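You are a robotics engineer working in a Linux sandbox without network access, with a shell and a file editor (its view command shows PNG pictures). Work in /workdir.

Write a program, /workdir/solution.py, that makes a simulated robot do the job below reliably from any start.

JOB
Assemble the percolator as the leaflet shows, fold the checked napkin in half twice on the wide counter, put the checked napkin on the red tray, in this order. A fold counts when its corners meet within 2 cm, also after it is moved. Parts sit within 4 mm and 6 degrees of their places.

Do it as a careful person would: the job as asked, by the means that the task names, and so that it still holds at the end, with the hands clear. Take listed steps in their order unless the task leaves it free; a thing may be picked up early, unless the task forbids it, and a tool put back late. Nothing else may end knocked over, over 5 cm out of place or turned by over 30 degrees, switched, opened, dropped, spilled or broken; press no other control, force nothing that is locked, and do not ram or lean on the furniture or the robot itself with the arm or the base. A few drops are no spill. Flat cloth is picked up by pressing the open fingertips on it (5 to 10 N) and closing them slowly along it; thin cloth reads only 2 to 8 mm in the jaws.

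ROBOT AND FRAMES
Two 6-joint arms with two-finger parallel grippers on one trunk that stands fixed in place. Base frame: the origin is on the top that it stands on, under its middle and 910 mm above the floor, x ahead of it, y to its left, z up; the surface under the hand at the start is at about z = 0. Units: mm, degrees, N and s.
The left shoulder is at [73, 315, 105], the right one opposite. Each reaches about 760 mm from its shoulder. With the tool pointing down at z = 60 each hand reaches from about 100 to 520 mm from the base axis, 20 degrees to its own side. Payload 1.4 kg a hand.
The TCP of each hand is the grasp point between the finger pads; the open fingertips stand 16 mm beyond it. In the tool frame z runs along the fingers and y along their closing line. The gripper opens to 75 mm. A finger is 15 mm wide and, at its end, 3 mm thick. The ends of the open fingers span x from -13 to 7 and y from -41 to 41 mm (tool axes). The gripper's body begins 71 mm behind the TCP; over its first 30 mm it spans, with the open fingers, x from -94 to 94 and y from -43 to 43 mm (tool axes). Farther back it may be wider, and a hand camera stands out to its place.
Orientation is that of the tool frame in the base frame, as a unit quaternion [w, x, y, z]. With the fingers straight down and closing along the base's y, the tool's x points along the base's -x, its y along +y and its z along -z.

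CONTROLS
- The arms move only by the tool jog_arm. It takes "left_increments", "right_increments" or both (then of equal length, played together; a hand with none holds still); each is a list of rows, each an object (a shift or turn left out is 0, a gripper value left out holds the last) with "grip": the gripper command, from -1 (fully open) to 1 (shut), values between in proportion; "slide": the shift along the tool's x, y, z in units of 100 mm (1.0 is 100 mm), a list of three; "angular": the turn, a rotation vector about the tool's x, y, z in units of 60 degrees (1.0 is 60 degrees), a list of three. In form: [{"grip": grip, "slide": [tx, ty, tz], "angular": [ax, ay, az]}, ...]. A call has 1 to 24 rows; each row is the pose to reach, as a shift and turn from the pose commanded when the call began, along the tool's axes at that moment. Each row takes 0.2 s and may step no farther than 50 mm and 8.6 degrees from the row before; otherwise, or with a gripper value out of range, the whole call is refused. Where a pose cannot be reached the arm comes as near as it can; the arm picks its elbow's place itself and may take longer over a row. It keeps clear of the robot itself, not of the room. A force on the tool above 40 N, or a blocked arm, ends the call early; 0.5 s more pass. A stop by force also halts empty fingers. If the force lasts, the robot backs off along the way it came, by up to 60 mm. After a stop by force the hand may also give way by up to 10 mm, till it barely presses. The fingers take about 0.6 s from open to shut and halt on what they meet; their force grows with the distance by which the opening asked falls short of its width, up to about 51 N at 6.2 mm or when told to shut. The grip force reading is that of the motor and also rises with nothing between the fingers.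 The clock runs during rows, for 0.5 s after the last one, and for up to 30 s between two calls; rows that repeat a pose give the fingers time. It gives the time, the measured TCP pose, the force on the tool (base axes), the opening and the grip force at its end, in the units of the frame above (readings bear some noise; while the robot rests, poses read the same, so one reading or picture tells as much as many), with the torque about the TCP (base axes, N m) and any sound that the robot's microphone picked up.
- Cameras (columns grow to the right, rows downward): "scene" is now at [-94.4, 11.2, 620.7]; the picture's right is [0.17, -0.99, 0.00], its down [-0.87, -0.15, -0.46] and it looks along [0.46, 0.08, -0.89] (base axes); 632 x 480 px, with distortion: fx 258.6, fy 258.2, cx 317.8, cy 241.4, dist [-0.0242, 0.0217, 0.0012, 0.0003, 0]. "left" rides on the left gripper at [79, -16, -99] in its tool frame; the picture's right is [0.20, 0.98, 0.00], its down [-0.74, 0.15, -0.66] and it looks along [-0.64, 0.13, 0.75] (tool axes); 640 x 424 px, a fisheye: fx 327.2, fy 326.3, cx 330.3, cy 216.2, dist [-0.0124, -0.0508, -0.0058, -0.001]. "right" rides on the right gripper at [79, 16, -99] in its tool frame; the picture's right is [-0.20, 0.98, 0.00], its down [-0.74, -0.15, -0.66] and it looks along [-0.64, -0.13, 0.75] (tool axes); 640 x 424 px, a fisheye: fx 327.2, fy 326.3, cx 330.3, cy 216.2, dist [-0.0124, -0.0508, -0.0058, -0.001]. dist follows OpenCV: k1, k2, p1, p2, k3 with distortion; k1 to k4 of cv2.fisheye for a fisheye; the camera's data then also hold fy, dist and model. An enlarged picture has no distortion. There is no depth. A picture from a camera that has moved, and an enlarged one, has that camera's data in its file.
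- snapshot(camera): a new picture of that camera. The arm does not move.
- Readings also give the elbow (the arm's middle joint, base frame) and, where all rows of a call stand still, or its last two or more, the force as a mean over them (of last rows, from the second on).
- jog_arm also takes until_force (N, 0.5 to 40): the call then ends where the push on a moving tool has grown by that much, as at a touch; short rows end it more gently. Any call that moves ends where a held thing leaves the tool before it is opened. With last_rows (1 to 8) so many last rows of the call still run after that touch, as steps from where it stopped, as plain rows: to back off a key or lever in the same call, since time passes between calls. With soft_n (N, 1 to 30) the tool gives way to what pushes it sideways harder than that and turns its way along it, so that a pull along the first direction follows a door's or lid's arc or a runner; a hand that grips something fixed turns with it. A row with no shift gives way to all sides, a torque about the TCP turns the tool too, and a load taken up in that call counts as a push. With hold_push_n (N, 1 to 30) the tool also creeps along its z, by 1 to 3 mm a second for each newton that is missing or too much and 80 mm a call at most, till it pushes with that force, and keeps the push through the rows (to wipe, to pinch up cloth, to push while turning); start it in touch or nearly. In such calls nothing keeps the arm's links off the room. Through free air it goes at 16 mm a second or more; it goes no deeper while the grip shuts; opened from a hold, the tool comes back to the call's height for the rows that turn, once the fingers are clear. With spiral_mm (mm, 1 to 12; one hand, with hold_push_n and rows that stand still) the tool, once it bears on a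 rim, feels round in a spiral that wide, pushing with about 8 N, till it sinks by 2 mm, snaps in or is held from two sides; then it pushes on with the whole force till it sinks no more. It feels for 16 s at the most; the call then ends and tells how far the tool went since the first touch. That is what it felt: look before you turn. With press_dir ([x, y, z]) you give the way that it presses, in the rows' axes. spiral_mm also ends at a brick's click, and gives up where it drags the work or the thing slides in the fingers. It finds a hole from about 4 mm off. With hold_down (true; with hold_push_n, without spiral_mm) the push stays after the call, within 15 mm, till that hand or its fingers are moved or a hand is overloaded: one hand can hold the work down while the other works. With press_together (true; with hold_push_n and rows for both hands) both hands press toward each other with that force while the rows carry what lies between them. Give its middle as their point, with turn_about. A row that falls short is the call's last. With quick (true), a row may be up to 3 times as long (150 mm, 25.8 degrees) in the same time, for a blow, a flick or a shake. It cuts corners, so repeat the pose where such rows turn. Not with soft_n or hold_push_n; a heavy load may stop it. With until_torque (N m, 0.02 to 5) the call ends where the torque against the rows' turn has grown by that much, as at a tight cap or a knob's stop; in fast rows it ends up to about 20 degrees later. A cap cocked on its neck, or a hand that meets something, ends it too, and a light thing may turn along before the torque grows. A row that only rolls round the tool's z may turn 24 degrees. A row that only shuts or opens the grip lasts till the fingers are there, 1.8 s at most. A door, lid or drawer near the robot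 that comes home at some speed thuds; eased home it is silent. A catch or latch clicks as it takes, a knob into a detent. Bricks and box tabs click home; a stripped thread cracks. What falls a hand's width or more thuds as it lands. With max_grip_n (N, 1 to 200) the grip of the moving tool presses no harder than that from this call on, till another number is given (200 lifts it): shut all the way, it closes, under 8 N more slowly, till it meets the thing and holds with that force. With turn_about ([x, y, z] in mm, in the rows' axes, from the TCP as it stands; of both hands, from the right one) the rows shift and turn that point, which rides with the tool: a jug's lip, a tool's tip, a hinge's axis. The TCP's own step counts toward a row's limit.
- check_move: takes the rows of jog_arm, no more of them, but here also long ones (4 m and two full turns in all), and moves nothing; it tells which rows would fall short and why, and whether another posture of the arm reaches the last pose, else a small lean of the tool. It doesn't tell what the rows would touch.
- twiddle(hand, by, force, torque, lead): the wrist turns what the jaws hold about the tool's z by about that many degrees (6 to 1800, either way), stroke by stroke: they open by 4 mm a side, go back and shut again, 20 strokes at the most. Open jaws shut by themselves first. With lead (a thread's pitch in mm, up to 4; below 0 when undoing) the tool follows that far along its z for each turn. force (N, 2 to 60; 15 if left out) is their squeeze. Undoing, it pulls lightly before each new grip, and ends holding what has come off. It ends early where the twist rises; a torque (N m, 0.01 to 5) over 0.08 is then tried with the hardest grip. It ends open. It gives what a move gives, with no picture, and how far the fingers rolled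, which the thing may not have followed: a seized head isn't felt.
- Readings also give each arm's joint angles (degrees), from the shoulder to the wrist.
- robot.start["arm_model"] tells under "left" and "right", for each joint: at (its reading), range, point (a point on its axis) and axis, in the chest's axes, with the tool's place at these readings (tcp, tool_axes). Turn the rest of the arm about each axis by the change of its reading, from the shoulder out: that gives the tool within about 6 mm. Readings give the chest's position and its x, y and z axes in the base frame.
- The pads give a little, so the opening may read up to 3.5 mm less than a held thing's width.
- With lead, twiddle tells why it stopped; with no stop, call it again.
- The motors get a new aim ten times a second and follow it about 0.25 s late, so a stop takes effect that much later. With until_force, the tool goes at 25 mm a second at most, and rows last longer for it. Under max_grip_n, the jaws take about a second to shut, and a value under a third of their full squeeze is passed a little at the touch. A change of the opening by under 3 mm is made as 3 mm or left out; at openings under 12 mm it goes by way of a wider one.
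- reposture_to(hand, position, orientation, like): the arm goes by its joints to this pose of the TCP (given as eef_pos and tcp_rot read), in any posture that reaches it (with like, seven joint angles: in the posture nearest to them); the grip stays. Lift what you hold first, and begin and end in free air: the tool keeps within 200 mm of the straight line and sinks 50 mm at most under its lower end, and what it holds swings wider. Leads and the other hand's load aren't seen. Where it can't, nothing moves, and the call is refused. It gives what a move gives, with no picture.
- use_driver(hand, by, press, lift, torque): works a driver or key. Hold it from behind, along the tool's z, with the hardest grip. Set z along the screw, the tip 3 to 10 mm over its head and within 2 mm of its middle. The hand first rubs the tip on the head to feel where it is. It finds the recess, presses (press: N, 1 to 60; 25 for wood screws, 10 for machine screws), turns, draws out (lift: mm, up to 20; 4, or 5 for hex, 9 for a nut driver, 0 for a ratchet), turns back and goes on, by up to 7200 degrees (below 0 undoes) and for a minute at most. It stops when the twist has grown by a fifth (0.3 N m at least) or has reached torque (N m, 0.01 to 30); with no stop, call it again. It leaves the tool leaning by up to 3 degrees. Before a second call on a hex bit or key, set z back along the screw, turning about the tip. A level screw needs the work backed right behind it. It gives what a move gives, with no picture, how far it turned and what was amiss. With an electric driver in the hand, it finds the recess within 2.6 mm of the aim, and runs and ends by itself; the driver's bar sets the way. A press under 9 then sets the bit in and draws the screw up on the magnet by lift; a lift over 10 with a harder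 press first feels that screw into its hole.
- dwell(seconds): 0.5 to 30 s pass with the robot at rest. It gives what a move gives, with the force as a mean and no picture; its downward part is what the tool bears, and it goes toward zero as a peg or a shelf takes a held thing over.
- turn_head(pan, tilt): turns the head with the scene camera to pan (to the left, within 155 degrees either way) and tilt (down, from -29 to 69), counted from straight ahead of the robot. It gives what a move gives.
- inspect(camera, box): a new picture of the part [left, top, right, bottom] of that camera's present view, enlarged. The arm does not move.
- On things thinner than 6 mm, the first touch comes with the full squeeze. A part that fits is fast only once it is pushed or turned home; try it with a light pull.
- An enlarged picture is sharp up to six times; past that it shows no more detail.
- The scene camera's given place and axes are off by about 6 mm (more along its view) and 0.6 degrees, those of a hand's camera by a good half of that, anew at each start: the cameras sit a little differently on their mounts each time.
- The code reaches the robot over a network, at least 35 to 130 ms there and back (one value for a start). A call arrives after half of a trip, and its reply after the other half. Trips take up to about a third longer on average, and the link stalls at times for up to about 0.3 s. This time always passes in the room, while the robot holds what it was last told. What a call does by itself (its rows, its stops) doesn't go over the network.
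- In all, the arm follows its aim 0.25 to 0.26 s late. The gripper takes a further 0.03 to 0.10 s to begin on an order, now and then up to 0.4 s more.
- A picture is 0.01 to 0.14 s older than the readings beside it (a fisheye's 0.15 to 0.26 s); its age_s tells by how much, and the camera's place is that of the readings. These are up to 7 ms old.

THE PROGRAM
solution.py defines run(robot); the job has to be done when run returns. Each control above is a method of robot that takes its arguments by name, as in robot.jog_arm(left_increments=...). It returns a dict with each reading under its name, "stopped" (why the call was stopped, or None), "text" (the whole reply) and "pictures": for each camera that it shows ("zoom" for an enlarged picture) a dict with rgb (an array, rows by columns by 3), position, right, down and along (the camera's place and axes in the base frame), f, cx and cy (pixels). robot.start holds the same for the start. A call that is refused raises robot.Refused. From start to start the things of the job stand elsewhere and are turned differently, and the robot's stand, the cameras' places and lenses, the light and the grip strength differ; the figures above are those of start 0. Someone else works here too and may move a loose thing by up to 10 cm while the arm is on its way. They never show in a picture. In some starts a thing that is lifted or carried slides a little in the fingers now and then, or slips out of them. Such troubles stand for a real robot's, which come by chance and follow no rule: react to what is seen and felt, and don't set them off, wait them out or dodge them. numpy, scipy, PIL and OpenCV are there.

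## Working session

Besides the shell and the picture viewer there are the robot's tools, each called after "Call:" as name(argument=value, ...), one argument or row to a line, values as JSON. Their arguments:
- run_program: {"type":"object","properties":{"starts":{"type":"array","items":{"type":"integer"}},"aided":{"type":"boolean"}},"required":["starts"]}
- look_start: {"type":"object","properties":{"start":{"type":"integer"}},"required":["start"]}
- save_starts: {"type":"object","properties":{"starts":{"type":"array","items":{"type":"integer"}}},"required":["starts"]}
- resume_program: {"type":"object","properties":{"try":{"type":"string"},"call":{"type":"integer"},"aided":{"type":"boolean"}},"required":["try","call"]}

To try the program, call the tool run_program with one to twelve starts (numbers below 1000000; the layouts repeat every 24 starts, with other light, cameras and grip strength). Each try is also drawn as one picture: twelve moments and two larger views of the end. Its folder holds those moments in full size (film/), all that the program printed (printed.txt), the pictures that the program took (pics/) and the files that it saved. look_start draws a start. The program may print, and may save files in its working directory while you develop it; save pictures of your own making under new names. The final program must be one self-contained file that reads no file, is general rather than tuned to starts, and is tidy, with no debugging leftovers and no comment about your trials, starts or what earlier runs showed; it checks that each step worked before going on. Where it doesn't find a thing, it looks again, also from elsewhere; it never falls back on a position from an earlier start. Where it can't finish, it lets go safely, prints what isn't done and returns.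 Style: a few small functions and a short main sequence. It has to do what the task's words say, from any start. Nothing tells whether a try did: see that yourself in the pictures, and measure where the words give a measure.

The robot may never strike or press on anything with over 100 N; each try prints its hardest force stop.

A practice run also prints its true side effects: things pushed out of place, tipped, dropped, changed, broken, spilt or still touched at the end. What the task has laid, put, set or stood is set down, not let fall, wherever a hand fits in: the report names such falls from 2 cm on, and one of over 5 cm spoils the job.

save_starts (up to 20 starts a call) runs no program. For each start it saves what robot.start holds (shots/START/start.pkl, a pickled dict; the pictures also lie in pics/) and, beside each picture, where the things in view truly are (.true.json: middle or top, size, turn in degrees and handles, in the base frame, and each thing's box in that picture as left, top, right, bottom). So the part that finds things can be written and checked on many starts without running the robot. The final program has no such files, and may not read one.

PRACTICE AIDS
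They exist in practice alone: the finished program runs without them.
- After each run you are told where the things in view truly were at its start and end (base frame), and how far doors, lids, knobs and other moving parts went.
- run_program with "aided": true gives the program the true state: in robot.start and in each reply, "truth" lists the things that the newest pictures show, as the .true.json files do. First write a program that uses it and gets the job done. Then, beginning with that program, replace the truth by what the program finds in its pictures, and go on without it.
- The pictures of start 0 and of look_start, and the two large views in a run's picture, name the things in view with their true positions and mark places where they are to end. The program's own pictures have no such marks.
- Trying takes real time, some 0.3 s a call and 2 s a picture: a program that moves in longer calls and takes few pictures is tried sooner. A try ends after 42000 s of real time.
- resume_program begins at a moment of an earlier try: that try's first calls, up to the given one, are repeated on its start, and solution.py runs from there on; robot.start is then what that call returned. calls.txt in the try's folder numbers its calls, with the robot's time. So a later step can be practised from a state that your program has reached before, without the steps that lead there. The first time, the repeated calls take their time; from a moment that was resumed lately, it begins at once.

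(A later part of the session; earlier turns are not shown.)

```bash
cd /workdir && cat dev/src/f_folding.py
```

```text
# ---------------------------------------------------------------- handling the napkin

PRESS = 9  # the force of the fingertips on the cloth
LEVEL = -1  # the tilt at which both fingers bear about alike once they press
LANDING = 275  # x of the fingertips when they have laid a fold down
ON_CLOTH = lattice(range(-30, 26, 5), [LEVEL], [0])
IN_AIR = lattice(range(-30, 51, 5), range(-10, 61, 10), [0])
AT_CORNER = {'left': lattice((25, 35), [-7.5], (40, 50)), 'right': lattice((0, 10), [-6.3], [-35])}
BITE, SCRAPE = {'left': 38, 'right': 46}, 10  # the opening and the force with which a corner is scraped up
LYING = np.array([177, 164])  # how long the lying half looks on its right and left side when the corners will meet
LIFT, INSET = 130, 12  # where the fingertips hold a corner: over the counter while the crease forms, and in from the side
SIDE = 343  # of the open napkin
AMPLE = 22  # room for a hand


def slanted(arm, p, forward, lean, tilt, swing):
    """The pose with the tips at p that closes along `forward` turned by the swing, tilts that way and leans inward."""
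    yaw = heading(forward) + swing
    return tilted(tips_at(p, yaw - 90 * arm.sign, lean), towards(yaw), tilt)


def upper_side(T):
    """The way from the lower finger of a tilted hand to the upper one."""
    return T[:3, 1] * np.sign(T[2, 1])


def plan_hands(points, forward, wishes, stances, posts):
    """For both hands, the stances (lean, tilt, skew) nearest to the wished ones that leave them room; and that room."""
    rooms, bodies, costs = [], [], []
    for arm, p in points.items():
        room, body = zip(*(arm.clearance(slanted(arm, p, forward, *stance), posts) for stance in stances))
        rooms.append(np.array(room))
        bodies.append(np.array(body))
        costs.append(np.sum(((stances - wishes[arm]) / [20, 15, 12]) ** 2, 1) + 0.5 * np.maximum(15 - rooms[-1], 0))
    a, b = bodies[0][:, None, :, None], bodies[1][:, None]
    apart = np.min(norm(a[..., :3] - b[..., :3]) - a[..., 3] - b[..., 3], (2, 3))
    i, j = np.unravel_index(np.argmin(costs[0][:, None] + costs[1] + 0.5 * np.maximum(30 - apart, 0)), apart.shape)
    return dict(zip(points, stances[[i, j]])), min(rooms[0][i], rooms[1][j], apart[i, j])


def roomiest(arm, poses, posts):
    """The room that the hand has in the best of the poses, earlier ones preferred, and the index of that one."""
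    best = (-np.inf, 0)
    for i, T in enumerate(poses):
        if best[0] < AMPLE - i:
            best = max(best, (min(arm.clearance(T, posts)[0], AMPLE) - i, i))
    return best


def motion(centre, move, angle):
    """A level motion that turns things about the centre and shifts them."""
    return rigid(about_z(angle), centre + move) @ rigid(p=-centre)


def oblong_room(poses, half, posts):
    """The room between the posts and an oblong with these half sides at the poses (x, y, heading)."""
    room = np.inf
    for place, radius, _ in posts:
        d = (place[0] - poses[..., 0] + 1j * (place[1] - poses[..., 1])) * np.exp(-1j * np.radians(poses[..., 2]))
        dx, dy = np.abs(d.real) - half[0], np.abs(d.imag) - half[1]
        room = np.minimum(room, np.hypot(np.maximum(dx, 0), np.maximum(dy, 0)) + np.minimum(np.maximum(dx, dy), 0) - radius)
    return room


class Napkin:
    """Where the napkin lies, and the ways of sliding it."""

    def __init__(self, rig):
        self.rig = rig
        self.posts = self.seen = self.rim = self.corners = None

    def look(self, near=None):
        """Find the napkin, on the counter's right part or near a given place."""
        self.seen = overview(self.rig, COUNTER if near is None else plane(near - 200, near + 200, 1, 2))
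        self.rim = silhouette(self.seen)
        self.corners = corners_of(self.rim)
        self.C = report(self)  # dbg
        if near is not None and norm(self.middle - near) > 70:
            self.look(self.middle)

    def survey(self, near=None):
        """Begin a step with the hands clear, and with a new look at the napkin and at what stands round it."""
        self.rig.withdraw()
        self.look(near)
        self.posts, self.rig.on_cloth = obstacles(self.rig), True

    @property
    def folds(self):
        """How often the napkin is folded, by its size."""
        errors = np.abs(np.sort(self.sides) - SIDE / np.array([[1, 1], [2, 1], [2, 2]])).max(1)
        if errors.min() > 55:
            raise Trouble('the napkin does not lie flat and square')
        return errors.argmin()

    @property
    def middle(self):
        return self.corners.mean(0)

    @property
    def forward(self):
        near_left, near_right, far_right, far_left = self.corners
        return unit(far_left - near_left + far_right - near_right)

    @property
    def sides(self):
        """The napkin's lengths away from the robot and across."""
        edges = norm(self.corners - np.roll(self.corners, 1, 0))
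        return np.array([edges[::2].mean(), edges[1::2].mean()])

    @property
    def barriers(self):
        """The posts that the lying napkin can run into."""
        bases = [(arm.base + [0, y, 0], 50 - abs(y) / 4, 0) for arm in self.rig.arms for y in (-65, 0, 65)]
        return self.posts[:1] + self.posts[-3:] + bases

    def edge(self, p, way):
        """The point where the napkin ends, going that way from p."""
        offsets = self.rim - p
        reach = offsets[np.abs(offsets @ np.cross(way, UP)) < 25] @ way
        return p + way * np.median(reach[reach > 0])

    def check(self, arms, sigma):
        if not all(calibrate(arm, self.seen, sigma) for arm in arms):
            raise Trouble('the napkin is not where it was seen')

    def approach(self, arm, p, yaws, motions, width, force):
        """Press the open fingers on the cloth at p, in the pose that leaves the hand most room during the motions."""
        rig, poses = self.rig, [tips_at(p, yaw, lean) for yaw in yaws for lean in (0, -15, 15, -30, 30)]
        rooms = [min(arm.clearance(M @ T, self.posts)[0] for M in [np.eye(4), rigid(p=UP * 30), *motions]) for T in poses]
        best = np.argmax(np.minimum(rooms, 20) - [60 * T[2, 2] - 0.02 * arm.solve(T)[1] for T in poses])
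        say('  approach', arm.side, p[:2], yaws[best // 5], best % 5, rooms[best])  # dbg
        if rooms[best] < -10:
            raise Trouble('there is no room for the hand')
        rig.go({arm: arm.swing(arm.raised(poses[best], 210))}, width=width)
        rig.go({arm: arm.raised(poses[best], 110)})
        self.check([arm], 3)
        rig.go({arm: arm.raised(poses[best], 55)}, step=25)
        rig.settle({arm: shift(poses[best], UP * 22)}, 2, step=25)
        rig.touch(arm, p[2] + 1, force, 10)

    def slide(self, arm, p, motions, yaws=np.arange(0, 360, 15)):
        """Press on the cloth at p and take it through the motions; its layers keep their places on each other."""
        self.approach(arm, p, yaws, motions[::-3], 75, PRESS)
        arm.log = []  # dbg
        first = arm.pose
        for M in [*motions, motions[-1]]:
            self.rig.level([arm], PRESS)
            step = motion(arm.tip, (apply(M @ first, TIP) - arm.tip) * FLAT, np.degrees(gap(arm.pose, M @ first)[5]))
            self.rig.go({arm: step @ arm.pose}, 12, 5, hold_push_n=PRESS, press_dir=downward(arm), hold_down=True)
        say('  slid', (gap(first, arm.pose) * [1, 1, 1, 57, 57, 57])[[0, 1, 5]].round(), len(arm.log))  # dbg
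        self.rig.go({arm: shift(arm.pose, UP * 45)}, step=15)
        self.rig.rise(arm, 200)

    def arrange(self, half, hands, places, cost):
        """Slide the napkin to a place (x, y, heading) of low cost where each hand has room in one of its poses on it."""
        def worth(place):
            T = rigid(about_z(place[2]), place * FLAT)
            room = min(oblong_room(place, half, self.barriers) + 20, AMPLE)
            for arm, poses in hands.items():
                room = min(room, roomiest(arm, T @ poses, self.posts)[0]) if room > -20 else room
            return room - cost(place)

        goal = max(places, key=worth)
        for margin in (8, 12, 16, 24, 32):
            length, width = self.sides
            now = at_height(self.middle, heading(self.forward) + 90 * (length < 0.75 * width))
            say('arr', *now.round().astype(int), round(worth(now)), '>', *goal.astype(int), round(worth(goal)))  # dbg
            if worth(now) > worth(goal) - margin:
                return
            change = goal - now + UP * 5 * np.clip((goal - now)[2] / 3, -1, 1)
            motions = [motion(self.middle, step * FLAT, step[2]) for step in np.linspace(0, change, int(norm(change) / 11) + 3)[1:]]
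            self.slide(self.rig.right, self.middle, motions, now[2] + (np.arange(0, 360, 30) if half[0] == half[1] else np.array([90, 270, 290])))
            self.look()
        raise Trouble('the napkin does not slide to where there is room')


class Folding:
    """Folds the napkin by pinching it up along its middle with both hands and laying it down doubled."""

    def __init__(self, napkin):
        self.rig, self.napkin = napkin.rig, napkin

    def grips(self):
        """The points near the middle of the left and right edge at which the hands pinch."""
        napkin = self.napkin
        near_left, near_right, far_right, far_left = napkin.corners
        across = unit(near_left - near_right + far_left - far_right)
        return {arm: napkin.edge(napkin.middle, across * arm.sign) - across * arm.sign * 16 for arm in self.rig.arms}

    def route(self, grips, forward, stances, steps):
        """The hands' poses at each step (ahead, height, tilt) from the grip points, each planned from the one before."""
        paths = {arm: [] for arm in grips}
        for ahead, height, tilts in steps:
            points = {arm: p + forward * ahead + UP * height for arm, p in grips.items()}
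            wishes = {arm: (stances[arm][0], tilt, 0) for arm, tilt in zip(grips, np.broadcast_to(tilts, 2))}
            stances, room = plan_hands(points, forward, wishes, IN_AIR, self.napkin.posts)
            if room < 8: say('  tight', ahead, height, *stances.values(), room)  # dbg
            for arm in grips:
                paths[arm].append(slanted(arm, points[arm], forward, *stances[arm]))
        return paths

    def descend(self, grips, stances, opening):
        """Bring the open hands just over the grip points, checking on the way that they see the napkin where it was."""
        rig, forward = self.rig, self.napkin.forward
        paths = self.route(grips, forward, stances, [(0, 80, 0), (0, 130, 0), (0, 240, 30)])
        low = {arm: slanted(arm, grips[arm], forward, *stances[arm]) for arm in grips}
        rig.go({arm: arm.swing(path[2]) for arm, path in paths.items()}, width=75)
        rig.go({arm: path[1] for arm, path in paths.items()})
        for arm in grips:
            if not arm.mount.any():
                arm.find_mount()
        self.napkin.check(grips, 0.5)
        rig.go({arm: [paths[arm][0], shift(low[arm], UP * 30)] for arm in grips}, step=25, width=opening)
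        self.napkin.check(grips, 0.5)
        rig.settle({arm: shift(T, UP * 10) for arm, T in low.items()}, 1.2, step=25)
        return low

    def pinch(self, opening, press_till):
        """Press the fingertips on the cloth, gather a ridge between them, and shut them on it."""
        rig, arms = self.rig, self.rig.arms
        for arm in arms:
            arm.log = []  # dbg
            rig.touch(arm, 0, PRESS, 8, hold_down=True)
        for width in range(opening - 12, max(press_till, 12) - 1, -12):
            rig.level(arms, PRESS)
            for arm in arms: arm.log.append(0)  # dbg
            rig.jog(dict.fromkeys(arms, [jog_row(np.eye(4), width + more) for more in (8, 4, 0, 0)]),
                    hold_push_n=PRESS, press_dir=downward(*arms), hold_down=True)
        say('level', *[str(a.log).replace(',', '') for a in arms]); [close(a, 'o') for a in arms]  # dbg
        if press_till:
            for arm in arms:
                rig.push(arm, 1, 10)
        options = {} if press_till else dict(hold_push_n=PRESS, press_dir=downward(*arms))
        while not rig.jog(dict.fromkeys(arms, [jog_row(np.eye(4), 0)] * 3), **options):
            pass
        say('pinch', *[arm.width for arm in arms])  # dbg
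        if min(arm.width for arm in arms) < 1:
            raise Trouble('the fingers catch no cloth')

    def touch_down(self):
        """Feel for the lying cloth, as the hands' heights are not known well where they lay it down."""
        for arm in self.rig.arms:
            self.rig.touch(arm, 3, 2, 6)

    def let_go(self, forward, stances):
        """Raise the upper fingers of the tilted hands off the cloth, and draw the lower ones out from under it."""
        rig = self.rig
        opened = {arm: shift(arm.pose, 18 * upper_side(arm.pose)) for arm in rig.arms}
        rig.go(opened, step=8, width=38)
        close(rig.right, 'e')  # dbg
        clear = {arm: apply(T, TIP) - 25 * unit(T[:3, 2] * FLAT) for arm, T in opened.items()}
        rig.go(self.route(clear, forward, stances, [(0, 10, 45), (-10, 30, 45), (20, 145, 45)]), step=15)

    def landing(self):
        """The place between the pot and the microwave where a fold is laid down."""
        pot, (wall, radius, _) = self.napkin.posts[0][0], self.napkin.posts[-1]
        return np.array([LANDING, min((pot[1] - 44 + wall[1] + radius) / 2, -150), 0])

    def first_fold(self):
        """Pinch the napkin up along its middle till both halves hang, and lay it down doubled."""
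        rig, napkin, hang = self.rig, self.napkin, SIDE / 2 - 10
        hands = {arm: [slanted(arm, [0, arm.sign * 155, 0], towards(0), lean, LEVEL, 0) for lean in (-25, -15, 0, 10, 20)] for arm in rig.arms}
        now = at_height(napkin.middle, heading(napkin.forward))
        napkin.arrange((175, 175), hands, now + lattice(range(-135, 46, 15), range(-90, 61, 15), [0]),
                       lambda place: 0.06 * norm(place - now))
        keep(rig)  # dbg
        grips, forward = self.grips(), napkin.forward
        stances, room = plan_hands(grips, forward, dict.fromkeys(grips, (0, LEVEL, 0)), ON_CLOTH, napkin.posts)
        say('stances', *stances.values(), room)  # dbg
        low = self.descend(grips, stances, 50)
        self.pinch(50, 26)
        apart = {arm: np.cross(UP, forward) * arm.sign * 4 for arm in grips}
        grips = {arm: p + apart[arm] for arm, p in grips.items()}
        rig.go({arm: shift(T, UP * 55 + apart[arm]) for arm, T in low.items()}, step=15)
        rig.go(self.route(grips, forward, stances, [(0, 70, 0), (0, 110, 10), (0, hang + 20, 30)]), step=15)
        half = norm(np.subtract(*grips.values())) / 2
        ends = {arm: self.landing() + [0, arm.sign * half, 0] for arm in grips}
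        steps = [(hang + 45, hang + 20, 40), (hang + 25, hang, 40), (hang - 20, hang - 20, 40), (hang - 60, hang - 52, 40), (10, 20, 45), (0, 13, 45)]
        paths = self.route(ends, towards(0), stances, steps)
        rig.go({arm: path[0] for arm, path in paths.items()}, step=15)
        rig.go({arm: path[1:] for arm, path in paths.items()}, step=15)
        self.touch_down()
        rig.settle({arm: shift(path[-1], [0, -4 * arm.sign, 0]) for arm, path in paths.items()}, 2.5, step=10)
        self.let_go(towards(0), stances)

    def second_fold(self):
        """Turn the doubled napkin lengthwise, take its far corners, draw it out a little, and lay them on the near ones."""
        rig, napkin, arms = self.rig, self.napkin, self.rig.arms[::-1]
        hands = {arm: [slanted(arm, [160, arm.sign * 75, 0], towards(0), *stance) for stance in AT_CORNER[arm.side]] for arm in arms}
        napkin.arrange((175, 88), hands, lattice((280, 295, 310), range(-260, -110, 10), (0, 8, 16, 24)),
                       lambda place: norm((place - self.landing() - [20, 25, 0]) * [0.3, 0.05, 0.4]))
        keep(rig)  # dbg
        grips = {arm: Corner(napkin, arm, corner).take() for arm, corner in zip(arms, napkin.corners[2:])}
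        rel(napkin, 'held', rig.right.tip, rig.left.tip); keep(rig, 'held', napkin.corners, napkin.C, napkin.posts, FIRST, list(grips.values()))  # dbg
        Flip(self, grips).run()

    def fold(self, number):
        """Make the first or the second fold, unless it is there already, and check it."""
        self.napkin.survey()
        if self.napkin.folds < number:
            (self.first_fold, self.second_fold)[self.napkin.folds]()
            self.napkin.look()
        if self.napkin.folds < number:
            raise Trouble('the fold has not formed')


class Flip:
    """Turns the far half over by its held corners. Where the crease forms decides whether the corners meet."""

    def __init__(self, folding, grips):
        self.folding, self.rig, self.grips = folding, folding.rig, grips
        self.forward, self.stances = folding.napkin.forward, dict.fromkeys(grips, (30, 0, 0))
        self.corner = folding.napkin.corners[1] + self.forward * 130  # the loose corner of the lying half
        self.span = None
        self.slack = np.array([0.0, 6.0])  # by how much the right and the left hand keep inside the usual arc

    def look(self, within):
        """Follow the lying half's loose corner, and tell where the crease's ends are if they show."""
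        middle = self.corner + about_z(45) @ self.forward * 120
        view = self.rig.scene(middle[0] + np.array([-150, 130]), middle[1] + np.array([-150, 150]))
        seen = layers(view, plane(middle - 180, middle + 180, 1, 1))
        rim, ways = silhouette(seen, 0.03), [about_z(angle) @ self.forward for angle in (-145, -40, 40)]
        corner, *crease = (p if stands_free(seen, p := outermost(rim, way), way) else p * np.nan for way in ways)
        if norm(corner - self.corner) < within:
            self.corner = corner
        warp(self, view, crease, self.excess(crease))  # dbg
        return crease

    def excess(self, crease):
        """How much too long the lying half is on the right and on the left; a hidden end is taken to be like the other."""
        sides = crease - self.corner
        excess = sides @ (unit(sides[0]) if np.isfinite(sides).all() else self.forward) - LYING
        known = np.abs(excess) < 45
        return np.where(known, excess, excess[known].sum())

    def lead(self, steps):
        """Take the held corners through the steps (ahead of the lying corner, height, tilt)."""
        left, paths = np.cross(UP, self.forward), {arm: [] for arm in self.grips}
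        for step in steps:
            inward = unit(self.forward * (SIDE / 2 - step[0]) - UP * (step[1] - 15))
            ends = self.corner + left * INSET + [0 * UP, left * self.span + UP * 8] + np.outer(self.slack, inward)
            for arm, path in self.folding.route(dict(zip(paths, ends)), self.forward, self.stances, [step]).items():
                paths[arm] += path
        self.rig.go(paths, step=12)
        self.rig.settle({arm: path[-1] for arm, path in paths.items()}, 3, step=12)

    def taut_span(self):
        """Part the hands till the cloth between them tugs at the resting one."""
        left, right = self.rig.arms
        way = unit(left.tip - right.tip)
        for step in range(14):
            rest = right.tip
            self.rig.go({left: shift(left.pose, way * 5)})
            LOG.append(f'{(left.tip - right.tip) @ way:.0f}' + f'+{(right.tip - rest) @ way:.1f}' * int(abs((right.tip - rest) @ way) > 0.25))  # dbg
            if step and (right.tip - rest) @ way > 0.7:
                break
        return norm(left.tip - right.tip)

    def draw_out(self):
        """Drag the napkin forward by its raised end. The nearer that brings the other end, the deeper the grips are."""
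        closer = {arm: p - np.cross(UP, self.forward) * arm.sign * 6 for arm, p in self.grips.items()}
        self.rig.go(self.folding.route(closer, self.forward, self.stances, [(5, 60, 20), (30, 100, 30), (75, LIFT - 4, 40)]), step=12)
        self.span = self.taut_span() - 11
        say('span', *LOG[:1], *LOG[-3:]); LOG.clear()  # dbg
        self.look(100)
        return np.clip(252 - (self.rig.right.tip - self.corner) @ self.forward, -5, 25)

    def turn_over(self):
        self.lead([(160, LIFT, 30)])
        self.look(50)
        self.lead([(112, 100, 30), (75, 65, 40)])
        seen_from_afar = self.corner
        with suppress(Trouble):
            self.corner = corner_seen(self.rig.right, self.corner, about_z(-145) @ self.forward, 25)
        self.lead([(52, 36, 40), (38, 15, (20, 40))])
        self.corner = seen_from_afar
        return self.excess(self.look(25))

    def let_go(self):
        """Open the hands a little over the lying half, so that they do not drag it, and draw them off outward."""
        rig, left = self.rig, np.cross(UP, self.forward)
        rig.go({arm: shift(arm.pose, 5 * upper_side(arm.pose)) for arm in rig.arms}, step=2, width=44)
        hand(rig.left, 'p'); where(rig, self.forward, 'p')  # dbg
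        points = {arm: arm.tip + left * arm.sign * 28 for arm in rig.arms}
        rig.go(self.folding.route(points, self.forward, self.stances, [(-30, 0, 35), (-30, 35, 35), (0, 120, 45)]), step=10)

    def run(self):
        depth = self.draw_out()
        self.slack = self.slack + 0.6 * depth - 6
        for attempt in range(3):
            excess = self.turn_over()
            if attempt == 2 or max(abs(excess[0]), abs(excess[1] - excess[0]) / 2) < 10 + 2 * attempt:
                break
            self.lead([(75, 65, 30), (160, LIFT - 10, 30)])
            self.slack = self.slack - np.clip(excess * [0.7, 0.5], -12, 12)
            self.lead([(230, LIFT - 10, 30), (262 - depth + self.slack[0], LIFT, 40)])
        self.span += 5
        self.lead([(36, 38, 40)])
        rig = self.rig; hand(rig.right, 'd'); hand(rig.left, 'd'); say('lay', *LOG); rel(self.folding.napkin, 'down', rig.right.tip); keep(rig, 'down', self.forward)  # dbg
        self.let_go()


class Corner:
    """A far corner of the doubled napkin, and the hand that takes it."""

    def __init__(self, napkin, arm, place):
        self.rig, self.napkin, self.arm, self.place = napkin.rig, napkin, arm, place
        self.bite, stances = BITE[arm.side], AT_CORNER[arm.side]
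        room, best = roomiest(arm, [slanted(arm, place - napkin.forward * 12, napkin.forward, *stance) for stance in stances], napkin.posts)
        if room < 0:
            raise Trouble('there is no room for the hand')
        self.stance = stances[best]
        self.out = about_z(self.stance[2]) @ napkin.forward

    def pose(self, distance, z):
        """The hand's pose at the height z, with the open outer finger that far beyond the corner."""
        p = self.place + self.out * (distance - self.bite / 2)
        return self.arm.raised(slanted(self.arm, p, self.napkin.forward, *self.stance), z)

    @property
    def slope(self):
        """The tilt that the hand really has; it nears zero as the inner finger comes down on the cloth."""
        closing = self.arm.pose[:3, 1]
        return np.degrees(np.arcsin(closing[2] * np.sign(closing @ self.out)))

    def locate(self):
        """Find the counter's height and the corner's place from close by."""
        rig, arm = self.rig, self.arm
        above = self.pose(15, 45)
        rig.go({arm: shift(above, -15 * above[:3, 0] * FLAT)}, step=10, width=self.bite)
        self.place = corner_seen(arm, self.place, self.out, 50)
        rig.settle({arm: self.pose(15, 18)}, 3, step=15)
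        rig.touch(arm, 0, 4, 8)
        self.place = corner_seen(arm, self.place, self.out, 40)
        if rig.robot.truth and arm is rig.right: FIRST.setdefault('map', (self.place - nap(rig)[0][0]) * FLAT)  # dbg
        rig.go({arm: shift(arm.pose, UP * 25)}, step=10)
        return self.place

    def drag(self, distances, widths):
        arm = self.arm
        rows = [jog_row(inv(arm.pose) @ shift(arm.pose, -self.out * d), width) for d, width in zip(distances, widths)]
        self.rig.jog({arm: rows}, hold_push_n=SCRAPE, press_dir=downward(arm), hold_down=True)

    def scrape(self):
        """Sweep the corner into the jaws. The soft wrist, bent by the drag, keeps the outer finger under both layers."""
        rig, arm = self.rig, self.arm
        rig.settle({arm: self.pose(5, 8)}, step=10)
        rig.push(arm, SCRAPE, 6, hold_down=True)
        start = arm.tip
        self.log = [round((start - self.place) @ self.out + self.bite / 2), round((start - self.place) @ np.cross(UP, self.out))]; note = lambda: self.log.append((round(10 * self.slope), round((start - arm.tip) @ self.out)))  # dbg
        for _ in range(10):
            if (start - arm.tip) @ self.out < (3 if self.slope > -3.7 else 14):
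                self.drag((3, 6, 9), [None] * 3)
        note(); close(arm, 'a' if arm is rig.right else 'A')  # dbg
        self.drag(np.arange(1, 7) * 1.5, self.bite - np.arange(1, 7) * 4)
        note(); close(arm, 'b' if arm is rig.right else 'B')  # dbg
        rig.jaws(arm, 0, 0)

    def is_held(self):
        """Lift the corner and look whether a layer has stayed behind."""
        rig, arm = self.rig, self.arm
        rig.go({arm: shift(arm.pose, UP * 35 + self.out * 20)}, step=10)
        rig.go({arm: self.pose(-35, 50)}, step=10)
        rim = silhouette(layers(arm.look(), plane(self.place - 90, self.place + 90, 1, 1)), 0.05)
        cleared = (self.place - outermost(rim, self.out)) @ self.out
        say('scrape', arm.side[0], str(self.log).replace(' ', ''), arm.width, round(cleared), ints(in_tool(self.napkin)) * (arm is rig.right)); close(arm, 'c' if arm is rig.right else 'C')  # dbg
        return arm.width > 0.5 and cleared > (27 if arm is rig.left else 32)

    def take(self):
        """Get hold of the corner with all its layers, lean the hand out of the other's way, and tell where it is."""
        rig, arm = self.rig, self.arm
        rig.go({arm: arm.swing(self.pose(15, 220))}, width=self.bite)
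        rig.go({arm: self.pose(15, 120)})
        calibrate(arm, self.napkin.seen, 2)
        home = self.locate()
        for _ in range(5):
            self.scrape()
            if self.is_held():
                self.place, self.stance = home, (30, 0, self.stance[2] / 2)
                rig.go({arm: self.pose(self.bite / 2 - 40, 20)}, step=10)
                return home - self.out * 40
            rig.go({arm: self.pose(-11, 8)}, step=8)
            self.stance = self.stance * [1, 0, 1] + [0, max(self.stance[1], -6.5), 0]
            self.locate()
        raise Trouble('the fingers do not catch the corner')
```

```bash
cd /workdir && sed -n '/^class Flip/,/^class Corner/p' runs/161_start170/solution.py; grep -n "^LYING\|^LIFT" runs/161_start170/solution.py; sed -n '/def grips/,/def route/p' runs/161_start170/solution.py
```

```text
class Flip:
    """Turns the far half over by its held corners. Where the crease forms decides whether the corners meet."""

    def __init__(self, folding, grips):
        self.folding, self.rig, self.grips = folding, folding.rig, grips
        self.forward, self.stances = folding.napkin.forward, dict.fromkeys(grips, (30, 0, 0))
        self.corner = folding.napkin.corners[1] + self.forward * 130  # the loose corner of the lying half
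        self.span = None
        self.slack = np.array([0.0, 6.0])  # by how much the right and the left hand keep inside the usual arc

    def look(self, within):
        """Follow the lying half's loose corner, and tell where the crease's ends are if they show."""
        middle = self.corner + about_z(45) @ self.forward * 120
        view = self.rig.scene(middle[0] + np.array([-150, 130]), middle[1] + np.array([-150, 150]))
        seen = layers(view, plane(middle - 180, middle + 180, 1, 1))
        rim, ways = silhouette(seen, 0.03), [about_z(angle) @ self.forward for angle in (-145, -40, 40)]
        corner, *crease = (p if stands_free(seen, p := outermost(rim, way), way) else p * np.nan for way in ways)
        if norm(corner - self.corner) < within:
            self.corner = corner
        warp(self, view, crease, self.excess(crease))  # dbg
        return crease

    def excess(self, crease):
        """How much too long the lying half is on the right and on the left; a hidden end is taken to be like the other."""
        sides = crease - self.corner
        excess = sides @ (unit(sides[0]) if np.isfinite(sides).all() else self.forward) - LYING
        known = np.abs(excess) < 45
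        return np.where(known, excess, excess[known].sum())

    def lead(self, steps):
        """Take the held corners through the steps (ahead of the lying corner, height, tilt)."""
        left, paths = np.cross(UP, self.forward), {arm: [] for arm in self.grips}
        for step in steps:
            inward = unit(self.forward * (SIDE / 2 - step[0]) - UP * (step[1] - 15))
            ends = self.corner + left * INSET + [0 * UP, left * self.span + UP * 8] + np.outer(self.slack, inward)
            for arm, path in self.folding.route(dict(zip(paths, ends)), self.forward, self.stances, [step]).items():
                paths[arm] += path
        self.rig.go(paths, step=12)
        self.rig.settle({arm: path[-1] for arm, path in paths.items()}, 3, step=12)

    def taut_span(self):
        """Part the hands till the cloth between them tugs at the resting one."""
        left, right = self.rig.arms
        way = unit(left.tip - right.tip)
        for step in range(14):
            rest = right.tip
            self.rig.go({left: shift(left.pose, way * 5)})
            LOG.append(f'{(left.tip - right.tip) @ way:.0f}' + f'+{(right.tip - rest) @ way:.1f}' * int(abs((right.tip - rest) @ way) > 0.25))  # dbg
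            if step and (right.tip - rest) @ way > 0.7:
                break
        return norm(left.tip - right.tip)

    def draw_out(self):
        """Drag the napkin forward by its raised end. The nearer that brings the other end, the deeper the grips are."""
        closer = {arm: p - np.cross(UP, self.forward) * arm.sign * 6 for arm, p in self.grips.items()}
        self.rig.go(self.folding.route(closer, self.forward, self.stances, [(5, 60, 20), (30, 100, 30), (75, LIFT - 4, 40)]), step=12)
        self.span = self.taut_span() - 11
        say('span', *LOG[:1], *LOG[-3:]); LOG.clear()  # dbg
        self.look(100)
        return np.clip(252 - (self.rig.right.tip - self.corner) @ self.forward, -5, 25)

    def turn_over(self):
        self.lead([(160, LIFT, 30)])
        self.look(50)
        self.lead([(112, 100, 30), (75, 65, 40)])
        seen_from_afar = self.corner
        with suppress(Trouble):
            self.corner = corner_seen(self.rig.right, self.corner, about_z(-145) @ self.forward, 25)
        self.lead([(45, 34, 40), (24, 15, (20, 40))])
        self.corner = seen_from_afar
        return self.excess(self.look(25))

    def let_go(self):
        """One hand after the other opens a little and combs its corner out."""
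        rig = self.rig
        for arm in rig.arms:
            rig.go({arm: shift(arm.pose, 9 * upper_side(arm.pose))}, step=4, width=20)
            points = {other: other.tip + np.cross(UP, self.forward) * other.sign * 28 for other in rig.arms}
            rig.go({arm: self.folding.route(points, self.forward, self.stances, [(-35, 0, 30), (-38, 35, 30)])[arm]}, step=10)
            where(rig, self.forward, 'p', arm)  # dbg
        rig.go(self.folding.route({arm: arm.tip for arm in rig.arms}, self.forward, self.stances, [(30, 120, 45)]), step=15)

    def run(self):
        depth = self.draw_out()
        self.slack = self.slack + 0.6 * depth - 3
        for attempt in range(3):
            excess = self.turn_over()
            if attempt == 2 or max(abs(excess[0]), abs(excess[1] - excess[0]) / 2) < 10 + 2 * attempt:
                break
            self.lead([(75, 65, 30), (160, LIFT - 10, 30)])
            self.slack = self.slack - np.clip(excess * [0.7, 0.5], -12, 12)
            self.lead([(230, LIFT - 10, 30), (262 - depth + self.slack[0], LIFT, 40)])
        self.lead([(26, 15, 40)])
        rig = self.rig; hand(rig.right, 'd'); hand(rig.left, 'd'); say('lay', *LOG); rel(self.folding.napkin, 'down', rig.right.tip); keep(rig, 'down', self.forward)  # dbg
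        self.let_go()


class Corner:
1056:LYING = np.array([177, 164])  # how long the lying half looks on its right and left side when the corners will meet
1057:LIFT, INSET = 130, 12  # where the fingertips hold a corner: over the counter while the crease forms, and in from the side
    def grips(self):
        """The points near the middle of the left and right edge at which the hands pinch."""
        napkin = self.napkin
        across = np.cross(UP, napkin.forward)
        return {arm: napkin.edge(napkin.middle, across * arm.sign) - across * arm.sign * 16 for arm in self.rig.arms}

    def route(self, grips, forward, stances, steps):
```

```bash
cd /workdir && cat dev/src/g_delivery.py dev/src/z_main.py
```

```text
# ---------------------------------------------------------------- the way to the tray

HALF = 90  # half the side of the twice folded napkin
TOW = 108  # from its middle to where it is towed
POSES = np.stack(np.meshgrid(np.arange(100, 500, 10), np.arange(-300, 300, 10), np.arange(-30, 140, 6), indexing='ij'), -1)
STEPS = lattice(*[(-1, 0, 1)] * 3).astype(int)


def tightness(room):
    return 1 + (np.maximum(25 - room, 0) / 8) ** 2


def towed(poses, goal, share):
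    """Where the napkin gets to from these poses (x, y, heading) on that share of a straight tow by its closed corner."""
    diagonal = np.exp(1j * np.radians(poses[..., 2] + 45))
    grip = poses[..., 0] + 1j * poses[..., 1] + TOW * diagonal
    way = np.exp(1j * np.angle(complex(*goal[:2]) - grip))
    length = share * (np.abs(complex(*goal[:2]) - grip) + TOW)
    skew = np.angle(diagonal / way)
    turn = 2 * np.arctan(np.tan(skew / 2) * np.exp(-length / 145)) - skew
    middle = grip + way * length - TOW * diagonal * np.exp(1j * turn)
    return np.stack([middle.real, middle.imag, poses[..., 2] + np.degrees(turn)], -1)


def tow_cost(poses, tray, posts, base):
    """How bad it is to tow the napkin from these poses on to the tray."""
    path = np.array([towed(poses, tray[:3, 3], share) for share in np.linspace(0, 1, 10)])
    change, cramped = path[-1] - poses, 0
    for angle in np.radians([poses[..., 2] + 30, poses[..., 2] + 60]):
        finger = poses * FLAT + 115 * np.stack([np.cos(angle), np.sin(angle), 0 * angle], -1)
        cramped += np.maximum(185 - norm(finger - base), 0) + np.maximum(22 - off_tray(tray, finger), 0)
    effort = np.mean(tightness(oblong_room(path, (HALF, HALF), posts) + 10), 0)
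    return effort * norm(change * FLAT) / 5 + (change[..., 2] / 8) ** 2 + (change[..., 2] / 18) ** 4 + 5 * cramped


def plan_lane(pose, tray, posts, base):
    """The poses (x, y, heading) through which the napkin slides to where it is best towed on to the tray."""
    square = lattice(*[np.linspace(-TRAY_HALF, TRAY_HALF, 9)] * 2, [0])
    rim = [(p, -10, 0) for p in apply(tray, square[np.abs(square).max(1) == TRAY_HALF])]
    costs, stop = tightness(oblong_room(POSES, (HALF, HALF), posts + rim)), tow_cost(POSES, tray, posts, base)
    to_go, lengths = stop, 0.5 * norm(STEPS)
    for _ in range(90):
        to_go = np.minimum(stop, costs + grey_erosion(to_go, structure=-lengths.reshape(3, 3, 3), mode='nearest'))
    index, path = np.unravel_index(norm(POSES - pose).argmin(), stop.shape), [pose]
    while to_go[index] < stop[index] - 4 * (len(path) == 1):
        options = np.clip(index + STEPS, 0, np.array(stop.shape) - 1)
        index = tuple(options[np.argmin(to_go[tuple(options.T)] + lengths)])
        path.append(POSES[index])
    return uniform_filter1d(np.array(path + path[-1:] * 2, float), 5, axis=0, mode='nearest') if path[1:] else []


class Delivery:
    """Takes the folded napkin to the tray. It stays lying all the way, as its layers would slip if it hung."""

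    def __init__(self, napkin):
        self.rig, self.napkin = napkin.rig, napkin
        self.heading, self.tray = 0, None  # the way that the second crease faces

    def follow(self, path):
        """Find the napkin after a move through these poses, and which of its sides is the second crease."""
        poses = np.array([self.pose, *path])[::-1]
        self.napkin.look(poses[0] * FLAT)
        distances = norm(poses * FLAT - self.napkin.middle)
        expected = poses[np.argmax(distances < distances.min() + 30), 2]
        self.heading = expected + (heading(self.napkin.forward) - expected + 45) % 90 - 45

    @property
    def pose(self):
        return at_height(self.napkin.middle, self.heading)

    @property
    def tip(self):
        """The place of the closed corner, which stands about 10 mm high."""
        shown, eye = outermost(self.napkin.rim, towards(self.heading + 45)), self.rig.lens.eye
        return shown + (eye - shown) * FLAT * 10 / eye[2]

    def motions(self, poses):
        """The motions that take the napkin from where it lies to these poses (x, y, heading)."""
        return [motion(self.napkin.middle, change * FLAT, change[2]) for change in poses - self.pose]

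    def stage(self):
        """Slide the napkin round the pot, till it lies before the tray."""
        rig, napkin = self.rig, self.napkin
        posts = napkin.barriers
        for _ in range(10):
            pose = self.pose
            path = plan_lane(pose, self.tray, posts, rig.left.base)
            if len(path) < 5:
                return
            arm = rig.right if pose[1] < -120 else rig.left
            reach = np.maximum(norm((path - pose) * FLAT) / 170, (path[:, 1] + 170) / 100 * (arm is rig.right))
            path = path[np.maximum.accumulate(reach) < 1]
            say('lane', pose.round(), path[-1].round(), oblong_room(path, (HALF, HALF), posts).min())  # dbg
            napkin.slide(arm, napkin.middle, self.motions(path))
            self.follow(path)
        raise Trouble('the napkin does not get to the tray')

    def tow(self):
        """Squeeze the tip of the closed corner, where all layers hang together, and draw the napkin over the tray's rim."""
        rig, napkin, arm, way = self.rig, self.napkin, self.rig.left, towards(self.heading + 45)
        tip = at_height(self.tip, TRAY_FLOOR * (off_tray(self.tray, self.tip) < 0))
        path = [towed(self.pose, self.tray[:3, 3], share) for share in np.linspace(0.1, 1, 10)]
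        motions = self.motions(path)
        keep(rig)  # dbg
        napkin.approach(arm, tip - way * 13, heading(way) + np.array([0, 180]), [shift(M, UP * 30) for M in motions[::3]], 54, 3)
        close(arm, 'g')  # dbg
        with suppress(Trouble):
            rows = [jog_row(np.eye(4), width) for width in range(52, 12, -4)]
            rig.jog({arm: rows}, hold_push_n=1, press_dir=downward(arm))
        rig.jaws(arm, 0, 0, 0)
        say('squeezed', arm.width); close(arm, 'g')  # dbg
        if arm.width < 1:
            raise Trouble('the fingers catch no cloth')
        held = arm.pose
        rig.go({arm: shift(held, UP * 40)}, step=10)
        rig.go({arm: [arm.raised(M @ held, 32) for M in motions]}, step=8)
        rig.go({arm: arm.raised(motions[-1] @ held, TRAY_FLOOR + 8)}, step=8)
        close(arm, 'g')  # dbg
        rig.jaws(arm, 20, 40, 54)
        rig.rise(arm, 200)
        self.follow(path)

    def tidy(self):
        """Slide the napkin clear of the tray's rim."""
        napkin = self.napkin
        for _ in range(3):
            say('tidy', off_tray(self.tray, napkin.rim).max())  # dbg
            if off_tray(self.tray, napkin.rim).max() < -9:
                return
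            goal = at_height(self.tray[:3, 3], self.heading + (heading(self.tray[:3, 0]) - self.heading + 45) % 90 - 45)
            path = np.linspace(self.pose, goal, 6)[1:]
            napkin.slide(self.rig.left, at_height(napkin.middle, TRAY_FLOOR), self.motions(path))
            self.follow(path)

    def run(self):
        napkin = self.napkin
        napkin.survey(napkin.middle)
        self.follow([])
        pic(napkin, 'z'); keep(self.rig)  # dbg
        self.tray = find_tray(self.rig.scene((110, 620), (90, 640), (0, 20)))
        if off_tray(self.tray, self.tip) > -35:
            self.stage()
        if off_tray(self.tray, napkin.middle) > -60:
            self.tow()
        self.tidy()
        pic(napkin, 'y')  # dbg
        if napkin.folds < 2 or off_tray(self.tray, napkin.rim).max() > 0:
            raise Trouble('the napkin does not lie folded on the tray')


# ---------------------------------------------------------------- the job

def run(robot):
    rig = Rig(robot)
    rig = resume(robot) if robot.start['t'] > 1 else Rig(Log(robot))  # dbg
    assembly, napkin = Assembly(rig), Napkin(rig)
    folding, delivery = Folding(napkin), Delivery(napkin)
    steps = [('assemble the percolator', assembly.run),
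             ('fold the napkin', lambda: attempt(folding.fold, 1, tries=4)),
             ('fold it again', lambda: attempt(folding.fold, 2, tries=4)),
             ('put it on the tray', lambda: attempt(delivery.run, tries=5))]
    steps = steps[robot.start['t'] > 1:]  # dbg
    try:
        while steps:
            steps[0][1]()
            steps.pop(0)
    except Trouble as trouble:
        QUIET[0] = 0; say('FAILED', trouble, *LOG)  # dbg
        print(f'Stopping, as {trouble}. Not done: {", ".join(name for name, _ in steps)}.')
        for way_out in (assembly.put_back, rig.withdraw, rig.park):
            with suppress(Trouble):
                way_out()
```

```bash
cd /workdir && cat sum.py; cat rel.py; cat st2.py; cat dev/m_k40.py; cat dev/ed.py
```

```text
import sys,re
for d in sys.argv[1:]:
    L=open(d+'/out.txt').read().split('\n'); o=[d.split('start')[1]]; last=None
    try: o+=[l[12:50] for l in open(d+'/asm.txt').read().split('\n') if l.startswith('TROUBLE')]
    except: pass
    for l in L:
        if l.startswith(('TROUBLE','FAILED','REFUSED')): o.append(l[:110])
        elif l.startswith('scrape'): m=re.search(r'\)\] (\S+) (\S+)',l); o.append(l[7]+m[2])
        elif l.startswith('lay'): o.append(' '.join(x.split(':')[1] for x in l.split()[1:]))
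        elif l.startswith('squeezed'): o.append('sq'+l[9:12]); last=-9
        elif l.startswith('look') and 'gaps' in l:
            g=[int(x) for x in re.search(r'gaps([ \d]*)',l)[1].split()]
            if len(g)==2 and last is None: o.append(f'f1 {max(g)}'); last=-9
            if len(g)==2: n=l.split('#')[1]
            if len(g)==6 and abs(max(g)-last)>1:
                import numpy as np; C=np.array(eval(re.search(r'\[\[.*\]\]',l)[0]))
                o.append(f'G{max(g)}'+(str((C[[0,3,2]]-C[1]).tolist()).replace(' ','')+f'@{n.strip()},'+l.split('# ')[1])*(not any(x.startswith('G') for x in o))); last=max(g)
    print(' | '.join(o))
import sys,re,ast,numpy as np
for d in sys.argv[1:]:
    try: L=open(d+'/out.txt').read().split('\n')
    except: continue
    i=[k for k,l in enumerate(L) if l.startswith('down')]
    if not i: continue
    i=i[-1]; C=np.array(ast.literal_eval(L[i].split()[1])); lay=L[i-1][4:]
    nx=[l for l in L[i:] if l.startswith('look')][0]
    m=re.search(r'(\[\[.*\]\])',nx)
    sr=([""]+[l for l in L if l.startswith("scrape r")])[-1].split()[3:5]; sl=([""]+[l for l in L if l.startswith("scrape l")])[-1].split()[3:5]
    print(d[5:],'pre',str((C[:,:2]-C[3,:2])[:3].tolist()).replace(' ',''),'post',end=' ')
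    if m:
        P=np.array(ast.literal_eval(m.group(1)))
        if len(P)==4: P=P[[0,3,1,2]]*[-1,1]; print(str((P-P[3])[:3].tolist()).replace(' ',''),end=' ')
    print(*sr,'|',*sl,'|',lay[-28:])
import sys,re,ast,numpy as np
for d in sys.argv[1:]:
    try: L=open(d+'/out.txt').read().split('\n')
    except: continue
    i=[k for k,l in enumerate(L) if l.startswith('down')]
    if not i: continue
    i=i[-1]
    f1=[re.search(r'(\[\[.*\]\])',l)[1] for l in L[:i] if l.startswith('look') and '[[' in l]
    nx=[l for l in L[i:] if l.startswith('look')]
    if not nx or not f1: continue
    P=np.array(ast.literal_eval(re.search(r'(\[\[.*\]\])',nx[0])[1]))
    if len(P)!=4: continue
    sr=[l for l in L if l.startswith("scrape r")][-1].split()[3:]; sl=[l for l in L if l.startswith("scrape l")][-1].split()[3:5]
    s=lambda v:str(np.array(v).tolist()).replace(' ','')
    print(d[5:].replace('_start',':'),f1[0],f1[-1],'| N',s(P[2]-P[1]),'i-o',s(P[3]-P[0]),'o',s((P[0]-(P[1]+P[2])/2).round().astype(int)),*sr,'|',*sl,'|',' '.join(x.split(':')[1] for x in L[i-1].split()[1:])[-20:])


def pinch_corner(self):
    rig, arm = self.rig, self.arm
    if arm is rig.right: return SCR(self)
    V = start_no() % 3
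    rig.settle({arm: self.pose(4, 8)}, step=10)
    rig.push(arm, PRESS, 6, hold_down=True)
    start = arm.tip; arm.log = []
    self.log = [round((start - self.place) @ self.out + self.bite / 2), round((start - self.place) @ np.cross(UP, self.out))]; note = lambda: self.log.append((round(10 * self.slope), round((start - arm.tip) @ self.out)))
    if V < 2: rig.level([arm], PRESS)
    else: self.drag((3, 6, 9), [None] * 3); self.drag((3, 6, 9), [None] * 3)
    note(); close(arm, 'A')
    n = int((self.bite - 13) / 4)
    self.drag(np.arange(1, n + 1) * (0, 0, 1.)[V], self.bite - np.arange(1, n + 1) * 4)
    note(); close(arm, 'B')
    rig.jaws(arm, 0, 0)
SCR = Corner.scrape; Corner.scrape = pinch_corner

def run(robot):
    global LID
    V = start_no() % 3
    AT_CORNER['left'] = lattice((25, 35), [(-2.5, -2.5, -4.5)[V]], (40, 50)); BITE['left'] = (38, 30, 38)[V]
    if robot.start['t'] > 1: rig = resume(robot); napkin = Napkin(rig)
    else: rig, napkin = setup(robot)
    LID = POT
    rig.on_cloth = True; F = Folding(napkin)
    try:
        attempt(F.fold, 1, tries=3); attempt(F.fold, 2, tries=3); pic(napkin, 'z')
        keep(rig)
    except Trouble as t: say('FAILED', t)
def sub(p,*pairs):
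    p='/workdir/dev/src/'+p; s=open(p).read()
    for a,b in zip(pairs[::2],pairs[1::2]):
        assert a in s,(p,a); s=s.replace(a,b)
    open(p,'w').write(s)
```

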